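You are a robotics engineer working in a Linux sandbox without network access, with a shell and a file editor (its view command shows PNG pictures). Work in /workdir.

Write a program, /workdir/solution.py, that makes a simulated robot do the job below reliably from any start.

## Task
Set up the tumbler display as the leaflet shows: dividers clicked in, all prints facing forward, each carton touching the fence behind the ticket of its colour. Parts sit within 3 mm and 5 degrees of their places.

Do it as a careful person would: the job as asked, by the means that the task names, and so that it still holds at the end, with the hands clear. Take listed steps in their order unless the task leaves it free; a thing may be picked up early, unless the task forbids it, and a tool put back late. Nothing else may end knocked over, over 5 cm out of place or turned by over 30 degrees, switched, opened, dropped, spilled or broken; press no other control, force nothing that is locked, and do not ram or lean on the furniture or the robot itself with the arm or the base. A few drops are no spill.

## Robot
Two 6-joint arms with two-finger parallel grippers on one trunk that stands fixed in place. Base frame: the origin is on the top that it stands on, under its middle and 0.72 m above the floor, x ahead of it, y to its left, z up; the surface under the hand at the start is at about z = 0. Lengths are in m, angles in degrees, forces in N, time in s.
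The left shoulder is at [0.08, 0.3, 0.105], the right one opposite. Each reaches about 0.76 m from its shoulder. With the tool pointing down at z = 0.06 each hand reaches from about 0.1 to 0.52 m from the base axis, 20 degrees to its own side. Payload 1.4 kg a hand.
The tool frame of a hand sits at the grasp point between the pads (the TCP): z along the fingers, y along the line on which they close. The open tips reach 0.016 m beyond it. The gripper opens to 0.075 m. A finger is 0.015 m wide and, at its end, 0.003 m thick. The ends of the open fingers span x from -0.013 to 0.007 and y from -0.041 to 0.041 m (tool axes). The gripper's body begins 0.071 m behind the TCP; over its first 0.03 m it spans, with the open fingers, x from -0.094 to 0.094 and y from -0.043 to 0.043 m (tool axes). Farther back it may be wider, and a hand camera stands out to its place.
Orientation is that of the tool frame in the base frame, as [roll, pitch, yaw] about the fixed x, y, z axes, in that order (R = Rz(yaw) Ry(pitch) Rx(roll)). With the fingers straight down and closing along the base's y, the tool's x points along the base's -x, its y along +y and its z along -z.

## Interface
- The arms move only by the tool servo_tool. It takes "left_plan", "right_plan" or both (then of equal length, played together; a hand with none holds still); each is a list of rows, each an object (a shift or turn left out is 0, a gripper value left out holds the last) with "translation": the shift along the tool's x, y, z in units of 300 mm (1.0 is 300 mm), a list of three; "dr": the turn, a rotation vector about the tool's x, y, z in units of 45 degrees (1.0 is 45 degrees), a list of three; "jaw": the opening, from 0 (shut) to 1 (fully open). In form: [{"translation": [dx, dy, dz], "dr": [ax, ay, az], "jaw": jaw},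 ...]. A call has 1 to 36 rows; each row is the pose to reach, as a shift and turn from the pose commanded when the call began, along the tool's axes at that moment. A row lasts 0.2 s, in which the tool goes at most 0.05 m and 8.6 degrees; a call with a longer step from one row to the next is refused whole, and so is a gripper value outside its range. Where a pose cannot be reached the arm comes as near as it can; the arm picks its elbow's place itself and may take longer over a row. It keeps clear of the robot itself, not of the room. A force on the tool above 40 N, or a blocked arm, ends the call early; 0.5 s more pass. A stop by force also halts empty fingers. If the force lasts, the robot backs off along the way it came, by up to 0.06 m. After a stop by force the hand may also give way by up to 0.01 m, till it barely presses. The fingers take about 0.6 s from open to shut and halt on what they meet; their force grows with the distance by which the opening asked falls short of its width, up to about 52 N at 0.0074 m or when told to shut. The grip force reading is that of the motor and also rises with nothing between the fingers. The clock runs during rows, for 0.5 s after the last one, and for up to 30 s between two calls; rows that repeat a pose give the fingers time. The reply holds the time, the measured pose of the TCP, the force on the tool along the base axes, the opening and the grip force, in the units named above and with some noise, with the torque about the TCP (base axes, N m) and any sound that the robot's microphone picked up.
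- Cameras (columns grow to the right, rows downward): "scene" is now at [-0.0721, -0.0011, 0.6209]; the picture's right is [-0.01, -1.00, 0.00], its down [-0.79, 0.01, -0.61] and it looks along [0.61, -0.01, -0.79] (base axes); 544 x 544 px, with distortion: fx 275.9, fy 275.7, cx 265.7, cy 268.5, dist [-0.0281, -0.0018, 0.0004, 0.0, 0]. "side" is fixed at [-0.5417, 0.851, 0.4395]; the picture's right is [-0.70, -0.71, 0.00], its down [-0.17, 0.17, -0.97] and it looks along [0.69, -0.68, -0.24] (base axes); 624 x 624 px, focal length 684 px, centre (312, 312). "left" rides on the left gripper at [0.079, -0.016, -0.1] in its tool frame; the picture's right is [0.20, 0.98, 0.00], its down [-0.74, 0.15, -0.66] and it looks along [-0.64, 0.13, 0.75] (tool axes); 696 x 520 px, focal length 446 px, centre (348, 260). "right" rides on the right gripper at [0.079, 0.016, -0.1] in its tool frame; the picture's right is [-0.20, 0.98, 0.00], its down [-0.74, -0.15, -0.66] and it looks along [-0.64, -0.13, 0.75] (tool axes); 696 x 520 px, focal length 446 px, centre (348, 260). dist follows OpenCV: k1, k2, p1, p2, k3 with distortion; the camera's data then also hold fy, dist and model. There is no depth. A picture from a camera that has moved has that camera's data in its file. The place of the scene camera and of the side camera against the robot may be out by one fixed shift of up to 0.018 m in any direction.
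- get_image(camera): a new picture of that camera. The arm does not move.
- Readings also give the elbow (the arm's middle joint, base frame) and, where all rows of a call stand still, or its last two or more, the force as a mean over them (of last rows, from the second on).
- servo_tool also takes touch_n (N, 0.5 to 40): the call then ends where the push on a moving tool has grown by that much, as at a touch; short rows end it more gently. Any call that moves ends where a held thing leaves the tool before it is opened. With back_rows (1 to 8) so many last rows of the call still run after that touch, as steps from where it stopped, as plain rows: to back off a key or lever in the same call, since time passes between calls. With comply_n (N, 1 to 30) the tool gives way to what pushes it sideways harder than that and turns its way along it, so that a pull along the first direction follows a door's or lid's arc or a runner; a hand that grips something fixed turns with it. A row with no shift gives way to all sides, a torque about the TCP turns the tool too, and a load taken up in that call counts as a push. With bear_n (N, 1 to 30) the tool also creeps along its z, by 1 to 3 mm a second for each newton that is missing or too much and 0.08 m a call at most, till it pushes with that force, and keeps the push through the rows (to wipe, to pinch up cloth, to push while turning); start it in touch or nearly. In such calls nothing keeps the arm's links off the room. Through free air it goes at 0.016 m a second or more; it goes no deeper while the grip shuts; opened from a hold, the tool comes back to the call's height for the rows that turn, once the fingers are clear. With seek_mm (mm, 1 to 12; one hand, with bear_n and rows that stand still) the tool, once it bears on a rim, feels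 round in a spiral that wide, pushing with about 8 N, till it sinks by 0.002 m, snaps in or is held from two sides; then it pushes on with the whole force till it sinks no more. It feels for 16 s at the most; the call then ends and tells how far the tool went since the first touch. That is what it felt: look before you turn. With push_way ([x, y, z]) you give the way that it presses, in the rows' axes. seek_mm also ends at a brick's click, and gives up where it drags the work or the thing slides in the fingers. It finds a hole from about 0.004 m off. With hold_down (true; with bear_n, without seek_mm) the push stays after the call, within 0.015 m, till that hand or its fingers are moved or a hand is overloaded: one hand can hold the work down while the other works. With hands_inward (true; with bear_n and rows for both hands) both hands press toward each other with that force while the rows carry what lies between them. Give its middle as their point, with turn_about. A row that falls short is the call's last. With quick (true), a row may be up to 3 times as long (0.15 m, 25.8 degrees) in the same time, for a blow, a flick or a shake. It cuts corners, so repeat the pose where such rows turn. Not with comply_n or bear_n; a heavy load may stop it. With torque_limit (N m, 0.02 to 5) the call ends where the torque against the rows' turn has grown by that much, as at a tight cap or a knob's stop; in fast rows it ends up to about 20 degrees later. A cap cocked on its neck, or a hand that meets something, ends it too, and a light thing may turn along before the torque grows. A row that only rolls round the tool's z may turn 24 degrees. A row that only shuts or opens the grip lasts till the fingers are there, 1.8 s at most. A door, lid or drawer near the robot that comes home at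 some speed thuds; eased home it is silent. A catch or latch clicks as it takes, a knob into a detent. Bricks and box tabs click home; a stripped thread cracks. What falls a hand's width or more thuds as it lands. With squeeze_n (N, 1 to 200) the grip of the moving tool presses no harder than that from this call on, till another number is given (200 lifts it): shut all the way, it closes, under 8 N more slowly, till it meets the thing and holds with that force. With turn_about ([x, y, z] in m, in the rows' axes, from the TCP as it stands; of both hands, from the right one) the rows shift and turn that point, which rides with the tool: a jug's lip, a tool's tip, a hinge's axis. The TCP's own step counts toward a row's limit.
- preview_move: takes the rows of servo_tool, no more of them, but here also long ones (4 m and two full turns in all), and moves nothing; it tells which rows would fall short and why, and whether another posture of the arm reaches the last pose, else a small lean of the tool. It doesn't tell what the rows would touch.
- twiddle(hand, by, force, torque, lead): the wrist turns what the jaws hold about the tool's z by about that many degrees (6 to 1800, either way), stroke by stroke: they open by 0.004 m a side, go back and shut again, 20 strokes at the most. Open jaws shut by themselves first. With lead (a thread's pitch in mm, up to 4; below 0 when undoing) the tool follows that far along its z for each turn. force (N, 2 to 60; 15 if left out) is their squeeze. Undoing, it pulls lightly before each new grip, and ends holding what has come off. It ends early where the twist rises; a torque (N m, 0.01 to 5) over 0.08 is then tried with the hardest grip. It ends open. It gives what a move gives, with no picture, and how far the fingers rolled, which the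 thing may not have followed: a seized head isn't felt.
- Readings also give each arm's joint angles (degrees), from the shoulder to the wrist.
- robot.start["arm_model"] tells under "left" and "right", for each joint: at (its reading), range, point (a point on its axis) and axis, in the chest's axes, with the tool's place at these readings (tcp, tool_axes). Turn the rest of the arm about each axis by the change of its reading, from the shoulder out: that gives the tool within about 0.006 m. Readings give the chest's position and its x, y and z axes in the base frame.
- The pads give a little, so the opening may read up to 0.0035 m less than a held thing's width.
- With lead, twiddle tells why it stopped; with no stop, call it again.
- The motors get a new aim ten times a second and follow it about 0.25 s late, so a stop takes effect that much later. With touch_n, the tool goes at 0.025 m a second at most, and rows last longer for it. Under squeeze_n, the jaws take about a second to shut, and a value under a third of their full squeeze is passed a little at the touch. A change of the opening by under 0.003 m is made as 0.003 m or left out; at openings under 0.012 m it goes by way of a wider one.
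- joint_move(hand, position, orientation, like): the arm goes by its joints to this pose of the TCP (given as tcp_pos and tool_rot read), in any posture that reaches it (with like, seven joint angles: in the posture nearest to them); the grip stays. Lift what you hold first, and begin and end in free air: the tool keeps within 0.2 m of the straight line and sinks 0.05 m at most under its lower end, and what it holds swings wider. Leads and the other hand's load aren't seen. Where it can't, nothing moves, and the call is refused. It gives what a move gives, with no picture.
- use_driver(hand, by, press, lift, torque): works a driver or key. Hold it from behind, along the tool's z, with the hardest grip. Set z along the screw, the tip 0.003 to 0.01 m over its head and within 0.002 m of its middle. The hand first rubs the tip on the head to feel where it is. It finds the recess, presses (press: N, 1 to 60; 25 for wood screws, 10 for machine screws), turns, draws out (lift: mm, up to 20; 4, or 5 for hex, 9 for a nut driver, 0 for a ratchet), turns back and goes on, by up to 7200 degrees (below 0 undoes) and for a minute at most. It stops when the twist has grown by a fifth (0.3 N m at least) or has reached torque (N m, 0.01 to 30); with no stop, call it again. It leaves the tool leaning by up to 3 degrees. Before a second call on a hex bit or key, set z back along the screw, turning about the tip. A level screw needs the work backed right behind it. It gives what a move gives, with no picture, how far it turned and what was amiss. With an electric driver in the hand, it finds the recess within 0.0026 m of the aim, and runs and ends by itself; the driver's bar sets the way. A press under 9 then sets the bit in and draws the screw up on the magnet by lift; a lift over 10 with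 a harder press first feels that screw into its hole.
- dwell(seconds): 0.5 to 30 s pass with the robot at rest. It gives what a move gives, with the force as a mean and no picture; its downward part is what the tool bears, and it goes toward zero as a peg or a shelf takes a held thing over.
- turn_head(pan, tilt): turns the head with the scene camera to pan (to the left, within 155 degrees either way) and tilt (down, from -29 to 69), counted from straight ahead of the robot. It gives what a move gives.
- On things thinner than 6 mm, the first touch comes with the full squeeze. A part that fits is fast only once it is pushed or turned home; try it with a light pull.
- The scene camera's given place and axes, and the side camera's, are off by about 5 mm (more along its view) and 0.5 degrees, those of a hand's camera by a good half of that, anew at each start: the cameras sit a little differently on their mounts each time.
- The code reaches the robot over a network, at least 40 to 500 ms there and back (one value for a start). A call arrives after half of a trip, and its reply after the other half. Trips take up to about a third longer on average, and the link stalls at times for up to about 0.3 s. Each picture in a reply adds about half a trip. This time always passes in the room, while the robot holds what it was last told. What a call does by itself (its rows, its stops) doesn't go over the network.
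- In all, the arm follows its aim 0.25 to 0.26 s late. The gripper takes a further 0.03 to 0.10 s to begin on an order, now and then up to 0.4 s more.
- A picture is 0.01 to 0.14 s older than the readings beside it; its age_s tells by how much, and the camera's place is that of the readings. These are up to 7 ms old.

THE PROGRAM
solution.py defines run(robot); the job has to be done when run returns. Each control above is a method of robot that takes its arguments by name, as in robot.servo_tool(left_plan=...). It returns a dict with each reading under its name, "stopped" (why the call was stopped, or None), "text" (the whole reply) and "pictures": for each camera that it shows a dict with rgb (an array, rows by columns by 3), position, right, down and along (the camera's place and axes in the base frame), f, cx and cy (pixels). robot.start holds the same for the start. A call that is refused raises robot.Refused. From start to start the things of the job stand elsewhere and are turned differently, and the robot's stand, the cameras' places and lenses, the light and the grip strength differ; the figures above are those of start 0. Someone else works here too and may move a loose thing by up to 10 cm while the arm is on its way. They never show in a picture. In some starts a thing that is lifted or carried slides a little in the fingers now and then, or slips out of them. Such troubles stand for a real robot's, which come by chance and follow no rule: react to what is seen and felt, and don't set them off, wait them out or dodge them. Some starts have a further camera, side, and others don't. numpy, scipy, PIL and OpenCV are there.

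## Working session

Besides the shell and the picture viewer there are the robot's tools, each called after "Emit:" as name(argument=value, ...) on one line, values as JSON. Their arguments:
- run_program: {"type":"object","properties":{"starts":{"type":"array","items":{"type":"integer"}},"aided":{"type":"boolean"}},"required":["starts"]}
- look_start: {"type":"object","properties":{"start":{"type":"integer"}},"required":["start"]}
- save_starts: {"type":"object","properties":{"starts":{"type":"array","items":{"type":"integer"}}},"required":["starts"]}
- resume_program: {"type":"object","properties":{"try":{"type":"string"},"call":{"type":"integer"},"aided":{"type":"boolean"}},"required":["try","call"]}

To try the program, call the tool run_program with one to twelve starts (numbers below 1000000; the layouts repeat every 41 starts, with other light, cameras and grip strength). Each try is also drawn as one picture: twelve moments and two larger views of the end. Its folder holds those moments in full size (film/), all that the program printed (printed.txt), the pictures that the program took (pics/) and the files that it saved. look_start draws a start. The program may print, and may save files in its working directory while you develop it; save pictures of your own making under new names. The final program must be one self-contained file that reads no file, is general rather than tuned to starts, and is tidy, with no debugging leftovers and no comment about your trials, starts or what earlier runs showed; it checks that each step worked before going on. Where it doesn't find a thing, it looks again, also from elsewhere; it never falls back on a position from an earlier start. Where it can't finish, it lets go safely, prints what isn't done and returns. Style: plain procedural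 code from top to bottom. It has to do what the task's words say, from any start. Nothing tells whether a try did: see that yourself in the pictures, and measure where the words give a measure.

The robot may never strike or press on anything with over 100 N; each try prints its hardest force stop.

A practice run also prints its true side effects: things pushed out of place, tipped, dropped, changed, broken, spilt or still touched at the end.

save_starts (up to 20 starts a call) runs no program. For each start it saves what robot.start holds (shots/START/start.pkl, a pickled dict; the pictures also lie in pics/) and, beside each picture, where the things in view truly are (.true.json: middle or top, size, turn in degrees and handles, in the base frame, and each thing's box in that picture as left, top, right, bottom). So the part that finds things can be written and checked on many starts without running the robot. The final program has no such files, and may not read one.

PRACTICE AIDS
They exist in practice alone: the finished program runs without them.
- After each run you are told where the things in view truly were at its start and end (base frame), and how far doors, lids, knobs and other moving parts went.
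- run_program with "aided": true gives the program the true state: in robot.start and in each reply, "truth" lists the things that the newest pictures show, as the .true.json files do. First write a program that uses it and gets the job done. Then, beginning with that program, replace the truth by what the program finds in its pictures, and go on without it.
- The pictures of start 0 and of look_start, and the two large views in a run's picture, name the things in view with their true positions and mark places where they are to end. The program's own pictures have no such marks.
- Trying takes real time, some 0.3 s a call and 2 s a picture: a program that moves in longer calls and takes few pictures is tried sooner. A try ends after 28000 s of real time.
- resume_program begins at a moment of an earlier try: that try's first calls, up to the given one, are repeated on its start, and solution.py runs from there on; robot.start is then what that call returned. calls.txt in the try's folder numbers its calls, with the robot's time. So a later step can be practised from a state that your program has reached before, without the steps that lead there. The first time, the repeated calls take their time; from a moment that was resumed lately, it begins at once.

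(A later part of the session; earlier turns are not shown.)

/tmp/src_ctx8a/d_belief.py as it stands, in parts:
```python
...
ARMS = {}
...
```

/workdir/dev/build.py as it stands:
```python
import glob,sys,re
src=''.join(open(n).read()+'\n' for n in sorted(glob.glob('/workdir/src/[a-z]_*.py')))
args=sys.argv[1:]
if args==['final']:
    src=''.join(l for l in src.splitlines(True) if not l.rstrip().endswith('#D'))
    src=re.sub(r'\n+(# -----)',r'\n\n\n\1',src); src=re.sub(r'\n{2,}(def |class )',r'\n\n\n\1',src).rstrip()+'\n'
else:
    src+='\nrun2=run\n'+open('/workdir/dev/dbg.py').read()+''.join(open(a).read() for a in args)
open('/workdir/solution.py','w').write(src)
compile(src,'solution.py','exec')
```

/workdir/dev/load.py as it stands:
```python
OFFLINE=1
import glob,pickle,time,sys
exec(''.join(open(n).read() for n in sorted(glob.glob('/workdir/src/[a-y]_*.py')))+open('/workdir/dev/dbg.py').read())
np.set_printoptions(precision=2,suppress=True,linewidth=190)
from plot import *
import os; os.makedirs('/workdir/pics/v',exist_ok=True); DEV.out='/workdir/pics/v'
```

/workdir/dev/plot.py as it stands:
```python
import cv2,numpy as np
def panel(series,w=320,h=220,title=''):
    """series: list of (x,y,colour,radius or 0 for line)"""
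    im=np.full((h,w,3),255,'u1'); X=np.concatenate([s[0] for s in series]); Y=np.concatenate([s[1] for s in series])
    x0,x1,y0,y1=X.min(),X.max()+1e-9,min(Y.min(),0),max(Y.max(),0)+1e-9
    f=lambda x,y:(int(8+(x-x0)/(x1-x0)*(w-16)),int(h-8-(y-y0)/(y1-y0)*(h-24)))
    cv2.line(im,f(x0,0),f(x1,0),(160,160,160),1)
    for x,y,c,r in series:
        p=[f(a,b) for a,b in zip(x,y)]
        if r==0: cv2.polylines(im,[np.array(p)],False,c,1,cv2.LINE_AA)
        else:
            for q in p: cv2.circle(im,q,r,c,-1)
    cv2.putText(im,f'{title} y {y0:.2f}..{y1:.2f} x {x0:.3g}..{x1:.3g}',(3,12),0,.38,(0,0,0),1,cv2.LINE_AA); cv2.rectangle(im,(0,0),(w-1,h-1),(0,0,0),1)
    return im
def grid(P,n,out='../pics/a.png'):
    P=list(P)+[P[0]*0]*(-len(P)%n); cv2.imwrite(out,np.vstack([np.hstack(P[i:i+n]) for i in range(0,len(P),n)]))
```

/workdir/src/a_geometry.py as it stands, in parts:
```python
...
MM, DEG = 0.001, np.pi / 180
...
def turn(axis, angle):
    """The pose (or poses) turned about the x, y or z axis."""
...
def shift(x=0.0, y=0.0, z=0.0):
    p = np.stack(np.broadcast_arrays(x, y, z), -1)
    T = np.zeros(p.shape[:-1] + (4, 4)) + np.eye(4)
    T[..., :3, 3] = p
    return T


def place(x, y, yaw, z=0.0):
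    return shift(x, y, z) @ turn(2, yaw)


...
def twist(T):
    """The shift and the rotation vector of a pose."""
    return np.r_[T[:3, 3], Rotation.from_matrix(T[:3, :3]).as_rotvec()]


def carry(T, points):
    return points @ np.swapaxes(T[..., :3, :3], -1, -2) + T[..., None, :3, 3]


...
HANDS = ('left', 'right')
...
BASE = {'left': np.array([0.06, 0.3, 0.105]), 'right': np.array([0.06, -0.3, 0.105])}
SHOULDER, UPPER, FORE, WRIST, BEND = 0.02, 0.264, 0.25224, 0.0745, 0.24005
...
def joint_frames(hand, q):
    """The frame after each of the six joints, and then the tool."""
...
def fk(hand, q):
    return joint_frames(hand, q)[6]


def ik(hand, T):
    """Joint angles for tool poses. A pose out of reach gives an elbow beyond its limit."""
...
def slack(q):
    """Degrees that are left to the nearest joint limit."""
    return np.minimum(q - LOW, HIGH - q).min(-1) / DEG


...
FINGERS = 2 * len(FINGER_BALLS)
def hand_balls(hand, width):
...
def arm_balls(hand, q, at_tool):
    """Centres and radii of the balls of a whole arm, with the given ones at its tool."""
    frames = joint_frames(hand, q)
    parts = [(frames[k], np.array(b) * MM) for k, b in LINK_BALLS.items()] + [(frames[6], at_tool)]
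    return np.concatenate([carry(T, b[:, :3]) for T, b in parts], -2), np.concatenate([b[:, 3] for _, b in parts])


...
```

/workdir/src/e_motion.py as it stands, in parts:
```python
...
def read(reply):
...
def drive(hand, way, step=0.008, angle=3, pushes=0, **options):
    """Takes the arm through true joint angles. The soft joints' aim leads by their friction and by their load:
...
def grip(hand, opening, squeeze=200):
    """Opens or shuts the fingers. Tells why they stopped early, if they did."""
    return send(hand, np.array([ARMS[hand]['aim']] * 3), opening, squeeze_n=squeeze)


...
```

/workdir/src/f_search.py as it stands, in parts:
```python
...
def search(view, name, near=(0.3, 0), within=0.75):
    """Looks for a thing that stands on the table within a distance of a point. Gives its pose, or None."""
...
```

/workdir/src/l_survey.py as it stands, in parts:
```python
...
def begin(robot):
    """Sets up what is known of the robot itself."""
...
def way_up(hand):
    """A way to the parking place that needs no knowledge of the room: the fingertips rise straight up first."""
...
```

```bash
cd /workdir; cat $(ls -d runs/* | tail -1)/out.txt | cut -c1-800 | head -24
```

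```text
0.008 10 34 0 | right hand would fall short: row 18, 19, 20, 21, 22, 23, 24, 25, 26, 27, 28, 29, 30, 31, 32, 33, 34, 35 (row 18: the arm would meet the robot's body; short by 0.005 m and 0.0 degrees; no clear posture reaches the last pose from here; it does with the tool turned by [21.0, 21.0, 4.0] degrees about the base axes)
0.008 10 34 -0.004 | right hand would fall short: row 10, 11, 12, 13, 14, 15, 16, 17, 18, 19, 20, 21, 22, 23, 24, 25, 26, 27, 28, 29, 30, 31, 32, 33, 34, 35 (row 10: the arm would meet the robot's body; short by 0.007 m and 0.0 degrees; no clear posture reaches the last pose from here)
0.008 20 34 0 | right hand would fall short: row 19, 20, 21, 22, 23, 24, 25, 26, 27, 28, 29, 30, 31, 32, 33, 34, 35 (row 19: the arm would meet the robot's body; short by 0.004 m and 0.0 degrees; no clear posture reaches the last pose from here; it does with the tool turned by [0.0, 28.0, 10.0] degrees about the base axes)
0.008 20 34 -0.004 | right hand would fall short: row 10, 11, 12, 13, 14, 15, 16, 17, 18, 19, 20, 21, 22, 23, 24, 25, 26, 27, 28, 29, 30, 31, 32, 33, 34, 35 (row 10: the arm would meet the robot's body; short by 0.005 m and 0.0 degrees; no clear posture reaches the last pose from here)
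0.008 30 34 0 | right hand would fall short: row 7, 17, 18, 19, 20, 21, 22, 23, 24, 25, 26, 27, 28, 29, 30, 31, 32, 33, 34, 35 (row 7: joint 4 at its end (1 is at the shoulder); short by 0.027 m and 12.0 degrees; no clear posture reaches the last pose from here; it does with the tool turned by [11.0, 9.0, 5.0] degrees about the base axes)
0.008 30 34 -0.004 | right hand would fall short: row 7, 10, 11, 12, 13, 14, 15, 16, 17, 18, 19, 20, 21, 22, 23, 24, 25, 26, 27, 28, 29, 30, 31, 32, 33, 34, 35 (row 7: joint 4 at its end (1 is at the shoulder); short by 0.027 m and 12.0 degrees; no clear posture reaches the last pose from here)
0.008 40 34 0 | right hand would fall short: row 6, 7, 8, 16, 17, 18, 19, 20, 21, 22, 23, 24, 25, 26, 27, 28, 29, 30, 31, 32, 33, 34, 35 (row 6: joint 4 at its end (1 is at the shoulder); short by 0.004 m and 2.0 degrees; no clear posture reaches the last pose from here; it does with the tool turned by [0.0, 11.0, 10.0] degrees about the base a
0.008 40 34 -0.004 | right hand would fall short: row 6, 7, 8, 10, 11, 12, 13, 14, 15, 16, 17, 18, 19, 20, 21, 22, 23, 24, 25, 26, 27, 28, 29, 30, 31, 32, 33, 34, 35 (row 6: joint 4 at its end (1 is at the shoulder); short by 0.004 m and 2.0 degrees; no clear posture reaches the last pose from here; it does with the tool turned by [0.0, 11.0, 10.0] 
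0.008 50 34 0 | right hand would fall short: row 6, 7, 8, 16, 17, 18, 19, 20, 21, 22, 23, 24, 25, 26, 27, 28, 29, 30, 31, 32, 33, 34, 35 (row 6: joint 4 at its end (1 is at the shoulder); short by 0.03 m and 14.0 degrees; no clear posture reaches the last pose from here; it does with the tool turned by [0.0, 10.0, 11.0] degrees about the base a
0.008 50 34 -0.004 | right hand would fall short: row 6, 7, 8, 10, 11, 12, 13, 14, 15, 16, 17, 18, 19, 20, 21, 22, 23, 24, 25, 26, 27, 28, 29, 30, 31, 32, 33, 34, 35 (row 6: joint 4 at its end (1 is at the shoulder); short by 0.03 m and 14.0 degrees; no clear posture reaches the last pose from here; it does with the tool turned by [0.0, 10.0, 11.0] 
0.02 10 34 0 | right hand would fall short: row 10, 11, 12, 13, 14, 15, 16, 17, 18, 19, 20, 21, 22, 23, 24, 25, 26, 27, 28, 29, 30, 31, 32, 33, 34, 35 (row 10: the arm would meet the robot's body; short by 0.012 m and 0.0 degrees; no clear posture reaches the last pose from here)
0.02 10 34 -0.004 | right hand would fall short: row 10, 11, 12, 13, 14, 15, 16, 17, 18, 19, 20, 21, 22, 23, 24, 25, 26, 27, 28, 29, 30, 31, 32, 33, 34, 35 (row 10: the arm would meet the robot's body; short by 0.027 m and 0.0 degrees; no clear posture reaches the last pose from here)
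0.02 20 34 0 | right hand would fall short: row 10, 11, 12, 13, 14, 15, 16, 17, 18, 19, 20, 21, 22, 23, 24, 25, 26, 27, 28, 29, 30, 31, 32, 33, 34, 35 (row 10: the arm would meet the robot's body; short by 0.011 m and 0.0 degrees; no clear posture reaches the last pose from here)
0.02 20 34 -0.004 | right hand would fall short: row 10, 11, 12, 13, 14, 15, 16, 17, 18, 19, 20, 21, 22, 23, 24, 25, 26, 27, 28, 29, 30, 31, 32, 33, 34, 35 (row 10: the arm would meet the robot's body; short by 0.026 m and 0.0 degrees; no clear posture reaches the last pose from here)
0.02 30 34 0 | right hand would fall short: row 7, 10, 11, 12, 13, 14, 15, 16, 17, 18, 19, 20, 21, 22, 23, 24, 25, 26, 27, 28, 29, 30, 31, 32, 33, 34, 35 (row 7: joint 4 at its end (1 is at the shoulder); short by 0.027 m and 12.0 degrees; no clear posture reaches the last pose from here)
0.02 30 34 -0.004 | right hand would fall short: row 7, 10, 11, 12, 13, 14, 15, 16, 17, 18, 19, 20, 21, 22, 23, 24, 25, 26, 27, 28, 29, 30, 31, 32, 33, 34, 35 (row 7: joint 4 at its end (1 is at the shoulder); short by 0.027 m and 12.0 degrees; no clear posture reaches the last pose from here)
0.02 40 34 0 | right hand would fall short: row 6, 7, 8, 10, 11, 12, 13, 14, 15, 16, 17, 18, 19, 20, 21, 22, 23, 24, 25, 26, 27, 28, 29, 30, 31, 32, 33, 34, 35 (row 6: joint 4 at its end (1 is at the shoulder); short by 0.004 m and 2.0 degrees; no clear posture reaches the last pose from here)
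0.02 40 34 -0.004 | right hand would fall short: row 6, 7, 8, 10, 11, 12, 13, 14, 15, 16, 17, 18, 19, 20, 21, 22, 23, 24, 25, 26, 27, 28, 29, 30, 31, 32, 33, 34, 35 (row 6: joint 4 at its end (1 is at the shoulder); short by 0.004 m and 2.0 degrees; no clear posture reaches the last pose from here)
0.02 50 34 0 | right hand would fall short: row 6, 7, 8, 10, 11, 12, 13, 14, 15, 16, 17, 18, 19, 20, 21, 22, 23, 24, 25, 26, 27, 28, 29, 30, 31, 32, 33, 34, 35 (row 6: joint 4 at its end (1 is at the shoulder); short by 0.03 m and 14.0 degrees; no clear posture reaches the last pose from here)
0.02 50 34 -0.004 | right hand would fall short: row 6, 7, 8, 10, 11, 12, 13, 14, 15, 16, 17, 18, 19, 20, 21, 22, 23, 24, 25, 26, 27, 28, 29, 30, 31, 32, 33, 34, 35 (row 6: joint 4 at its end (1 is at the shoulder); short by 0.03 m and 14.0 degrees; no clear posture reaches the last pose from here)
```

```bash
cd /workdir/dev; cat > exp3.py <<'E'

def run2(robot):
    begin(robot)
    for hand in HANDS:
        drive(hand, way_up(hand), 0.025, 7)
    h='right'; T1=place(.12,-.318,-90*DEG,.005); out=[]
    for opening in (.004,.012,.02):
      grip(h,opening)
      for a in (0,15,30,45):
        for lean in (0,5,10,20):
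          for x in (0,20):
            ds=np.arange(36,-15,-2)
            P=np.array([shift(d*MM)@T1@shift(x*MM,0,.034)@turn(0,-lean*DEG)@turn(1,a*DEG)@turn(1,np.pi) for d in ds])
            q=ik(h,P); pre=ik(h,shift(.05,-.05,.03)@P[0])
            way=np.vstack([np.linspace(ARMS[h]['aim'],pre,8)[1:],np.linspace(pre,q[0],4)[1:-1],q])
            steps=[twist(inv(fk(h,ARMS[h]['aim']))@T) for T in fk(h,way)]
            rows=[{'translation':list(v[:3]/.3),'dr':list(v[3:]/(45*DEG)),'jaw':opening/.075} for v in steps]
            try: t=robot.preview_move(right_plan=rows)['text']
            except Exception as e: t='ERR '+str(e)
            out.append((opening,a,lean,x,ds,q,t))
    pickle.dump(out,open('probe.pkl','wb'))
E
python3 build.py exp3.py
```

```text
(no output)
```

Emit:
run_program(starts=[16], aided=true)

```text
start 16: the program ran to its end; ended at 40 s after 102 calls; force stops 0; side effects: none; picture: runs/038_start16/film.png
truly, at the start (base frame, m): display deck middle [0.244, -0.114, 0.019], turned -22.0 degrees; front fence middle [0.288, 0.2, 0.023], turned -90.0 degrees; header board middle [0.334, 0.2, 0.1], turned -90.0 degrees; little tumbler carton middle [0.357, -0.396, 0.063], turned 70.0 degrees; yellow price ticket middle [0.12, -0.38, 0.024], turned -90.0 degrees; little tumbler carton middle [0.215, -0.503, 0.063], turned -14.0 degrees; pink price ticket middle [0.12, -0.442, 0.024], turned -90.0 degrees; little tumbler carton middle [0.248, -0.336, 0.063], turned 69.0 degrees; blue price ticket middle [0.12, -0.318, 0.024], turned -90.0 degrees; lane divider middle [0.16, 0.23, 0.034], turned -90.0 degrees; lane divider middle [0.16, 0.19, 0.034], turned -90.0 degrees; lane divider middle [0.16, 0.15, 0.034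], turned -90.0 degrees; lane divider middle [0.16, 0.11, 0.034], turned -90.0 degrees; tumbler shipping case middle [0.55, 0.41, 0.068], turned -87.0 degrees; leaflet middle [0.538, -0.091, 0.133], turned -97.0 degrees
truly, at the end (base frame, m): display deck middle [0.244, -0.114, 0.019], turned -22.0 degrees; front fence middle [0.288, 0.2, 0.023], turned -90.0 degrees; header board middle [0.334, 0.2, 0.1], turned -90.0 degrees; little tumbler carton middle [0.357, -0.396, 0.063], turned 70.0 degrees; yellow price ticket middle [0.12, -0.38, 0.024], turned -90.0 degrees; little tumbler carton middle [0.215, -0.503, 0.063], turned -14.0 degrees; pink price ticket middle [0.12, -0.442, 0.024], turned -90.0 degrees; little tumbler carton middle [0.248, -0.336, 0.063], turned 69.0 degrees; blue price ticket middle [0.12, -0.318, 0.024], turned -90.0 degrees; lane divider middle [0.16, 0.23, 0.034], turned -90.0 degrees; lane divider middle [0.16, 0.19, 0.034], turned -90.0 degrees; lane divider middle [0.16, 0.15, 0.034], turned -90.0 degrees; lane divider middle [0.16, 0.11, 0.034], turned -90.0 degrees
```

```bash
cd /workdir/dev; cat > an45.py <<'E'
exec(open('load.py').read())
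O=pickle.load(open(sorted(glob.glob('/workdir/runs/*/probe.pkl'))[-1],'rb')); R={}; lim=[]
for op,a,lean,x,ds,q,t in O:
    m=re.search(r'short: row ([\d, ]+)\(row (\d+): (.*?); short by ([\d.]+)',t)
    if not m: s='ok'
    else:
        rows=[int(v) for v in m[1].split(',')]; r=int(m[2])
        if r>=10 and 'body' in m[3]: d=ds[r-10]+float(m[4])*1000; s='%.0f'%d; lim.append((op,a,lean,x,d))
        else:
            k=[v for v in rows if v>=10]; s=('~%.0f'%(ds[k[0]-10]+4) if k else 'ok')+m[3][:7].replace(' ','')
    R.setdefault((op,x,a),[]).append(s+'(%d)'%slack(q[18]))
for k,v in sorted(R.items()): print(k,v)
pickle.dump(lim,open('lim.pkl','wb'))
E
python3 an45.py
```

```text
(0.004, 0, 0) ['50(14)', '43(14)', '33(14)', '17(12)']
(0.004, 0, 15) ['39(16)', '33(16)', '25(15)', '10(14)']
(0.004, 0, 30) ['24(17)', '17(16)', '10(16)', '2(14)']
(0.004, 0, 45) ['8(16)', '6(15)', '4(15)', '5(13)']
(0.004, 20, 0) ['40(18)', '32(17)', '24(17)', '7(15)']
(0.004, 20, 15) ['20(18)', '11(18)', '7(17)', '-3(15)']
(0.004, 20, 30) ['1(17)', '0(16)', '-2(16)', '-4(14)']
(0.004, 20, 45) ['2(15)', '0(14)', '0(13)', '~0joint4(12)']
(0.012, 0, 0) ['50(14)', '43(14)', '33(14)', '18(12)']
(0.012, 0, 15) ['39(16)', '33(16)', '25(15)', '13(14)']
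(0.012, 0, 30) ['24(17)', '17(16)', '14(16)', '6(14)']
(0.012, 0, 45) ['11(16)', '9(15)', '7(15)', '8(13)']
(0.012, 20, 0) ['40(18)', '32(17)', '24(17)', '10(15)']
(0.012, 20, 15) ['20(18)', '15(18)', '10(17)', '1(15)']
(0.012, 20, 30) ['5(17)', '3(16)', '2(16)', '-1(14)']
(0.012, 20, 45) ['5(15)', '4(14)', '3(13)', '~2joint4(12)']
(0.02, 0, 0) ['50(14)', '43(14)', '33(14)', '22(12)']
(0.02, 0, 15) ['39(16)', '33(16)', '27(15)', '16(14)']
(0.02, 0, 30) ['25(17)', '22(16)', '18(16)', '9(14)']
(0.02, 0, 45) ['15(16)', '13(15)', '11(15)', '12(13)']
(0.02, 20, 0) ['40(18)', '32(17)', '25(17)', '14(15)']
(0.02, 20, 15) ['23(18)', '19(18)', '14(17)', '5(15)']
(0.02, 20, 30) ['9(17)', '7(16)', '5(16)', '3(14)']
(0.02, 20, 45) ['9(15)', '8(14)', '7(13)', '~6joint4(12)']
```

```bash
cd /workdir/dev; cat > an46.py <<'E'
exec(open('load.py').read())
h='right'; T1=place(.12,-.318,-90*DEG,.005)
for op,a,lean,x,d in pickle.load(open('lim.pkl','rb')):
    if lean not in (0,20) or op==.012: continue
    q=ik(h,shift(d*MM)@T1@shift(x*MM,0,.034)@turn(0,-lean*DEG)@turn(1,a*DEG)@turn(1,np.pi))
    b=hand_balls(h,op); c,r=arm_balls(h,q,b); tool=c[-len(b):]; foot=tool-BASE[h]; foot[:,2]=np.maximum(foot[:,2],0); D=(norm(foot,axis=-1)-b[:,3])/MM
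    fr=joint_frames(h,q); up=carry(inv(fr[1]),tool); up[:,2]-=np.clip(up[:,2],0,UPPER); U=(norm(up,axis=-1)-b[:,3])/MM
    print(op,a,lean,x,'base fing %.0f (%d) body %.0f'%(D[:FINGERS].min(),D[:FINGERS].argmin()//2,D[FINGERS:].min()),'| upper fing %.0f body %.0f'%(U[:FINGERS].min(),U[FINGERS:].min()))
E
python3 an46.py
```

```text
0.004 0 0 0 base fing 86 (9) body 67 | upper fing 68 body 48
0.004 0 0 20 base fing 83 (9) body 67 | upper fing 65 body 48
0.004 0 20 0 base fing 68 (0) body 65 | upper fing 53 body 46
0.004 0 20 20 base fing 67 (0) body 65 | upper fing 52 body 46
0.004 15 0 0 base fing 80 (9) body 66 | upper fing 64 body 47
0.004 15 0 20 base fing 74 (9) body 66 | upper fing 57 body 47
0.004 15 20 0 base fing 61 (0) body 66 | upper fing 52 body 46
0.004 15 20 20 base fing 57 (0) body 70 | upper fing 52 body 50
0.004 30 0 0 base fing 72 (9) body 67 | upper fing 59 body 47
0.004 30 0 20 base fing 62 (0) body 73 | upper fing 55 body 53
0.004 30 20 0 base fing 53 (0) body 68 | upper fing 52 body 48
0.004 30 20 20 base fing 55 (0) body 81 | upper fing 60 body 61
0.004 45 0 0 base fing 61 (1) body 71 | upper fing 57 body 53
0.004 45 0 20 base fing 62 (0) body 88 | upper fing 67 body 50
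0.004 45 20 0 base fing 56 (0) body 79 | upper fing 61 body 59
0.02 0 0 0 base fing 78 (9) body 67 | upper fing 60 body 48
0.02 0 0 20 base fing 76 (9) body 67 | upper fing 58 body 48
0.02 0 20 0 base fing 66 (0) body 69 | upper fing 51 body 50
0.02 0 20 20 base fing 66 (0) body 71 | upper fing 51 body 52
0.02 15 0 0 base fing 72 (9) body 66 | upper fing 56 body 47
0.02 15 0 20 base fing 70 (9) body 68 | upper fing 53 body 48
0.02 15 20 0 base fing 60 (0) body 70 | upper fing 50 body 51
0.02 15 20 20 base fing 57 (0) body 75 | upper fing 52 body 55
0.02 30 0 0 base fing 67 (9) body 68 | upper fing 53 body 48
0.02 30 0 20 base fing 62 (0) body 76 | upper fing 55 body 56
0.02 30 20 0 base fing 53 (0) body 73 | upper fing 50 body 53
0.02 30 20 20 base fing 55 (0) body 85 | upper fing 59 body 64
0.02 45 0 0 base fing 60 (1) body 74 | upper fing 56 body 56
0.02 45 0 20 base fing 61 (0) body 90 | upper fing 66 body 56
0.02 45 20 0 base fing 56 (0) body 83 | upper fing 59 body 63
```

```bash
cd /workdir; wc -l src/*; ls dev | head -100
```

```text
   185 src/a_geometry.py
    87 src/b_shapes.py
   183 src/c_vision.py
   161 src/d_belief.py
   247 src/e_motion.py
    84 src/f_looking.py
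   160 src/f_search.py
   138 src/g_grasps.py
   337 src/h_parts.py
   111 src/i_cartons.py
   179 src/j_deck.py
   142 src/l_survey.py
   162 src/m_steps.py
    32 src/z_run.py
  2208 total
F
S
all3.sh
an1.py
an10.py
an11.py
an12.py
an13.py
an14.py
an15.py
an16.py
an2.py
an20.py
an21.py
an22.py
an3.py
an30.py
an4.py
an40.py
an41.py
an42.py
an43.py
an44.py
an45.py
an46.py
an5.py
an6.py
an7.py
an8.py
an9.py
br.py
build.py
chk.py
cx.py
dbg.py
e1.py
e2.py
e20.py
e3.py
e4.py
e5.py
ed.py
endchk.py
ev.sh
ex1.py
ex2.py
ex3.py
ex4.py
ex5.py
ex6.py
ex7.py
ex8.py
ex9.py
exp1.py
exp1m.py
exp2.py
exp3.py
explib.py
f1.py
f2.py
fits.pkl
fs.py
g1.py
g2.py
g3.py
kin.py
kin0.py
lean_stat.py
lg.py
lim.pkl
ln.py
load.py
mont.py
mv.py
mv2.py
names.py
p1.py
p2.py
p3.py
p4.py
p5.py
plot.py
pr.sh
q1.py
replay.py
rp.py
sm.sh
study.py
study2.py
t1.py
t2.py
t3.py
t4.py
t5.py
t6.py
t7.py
t8.py
t9.py
tk.py
```

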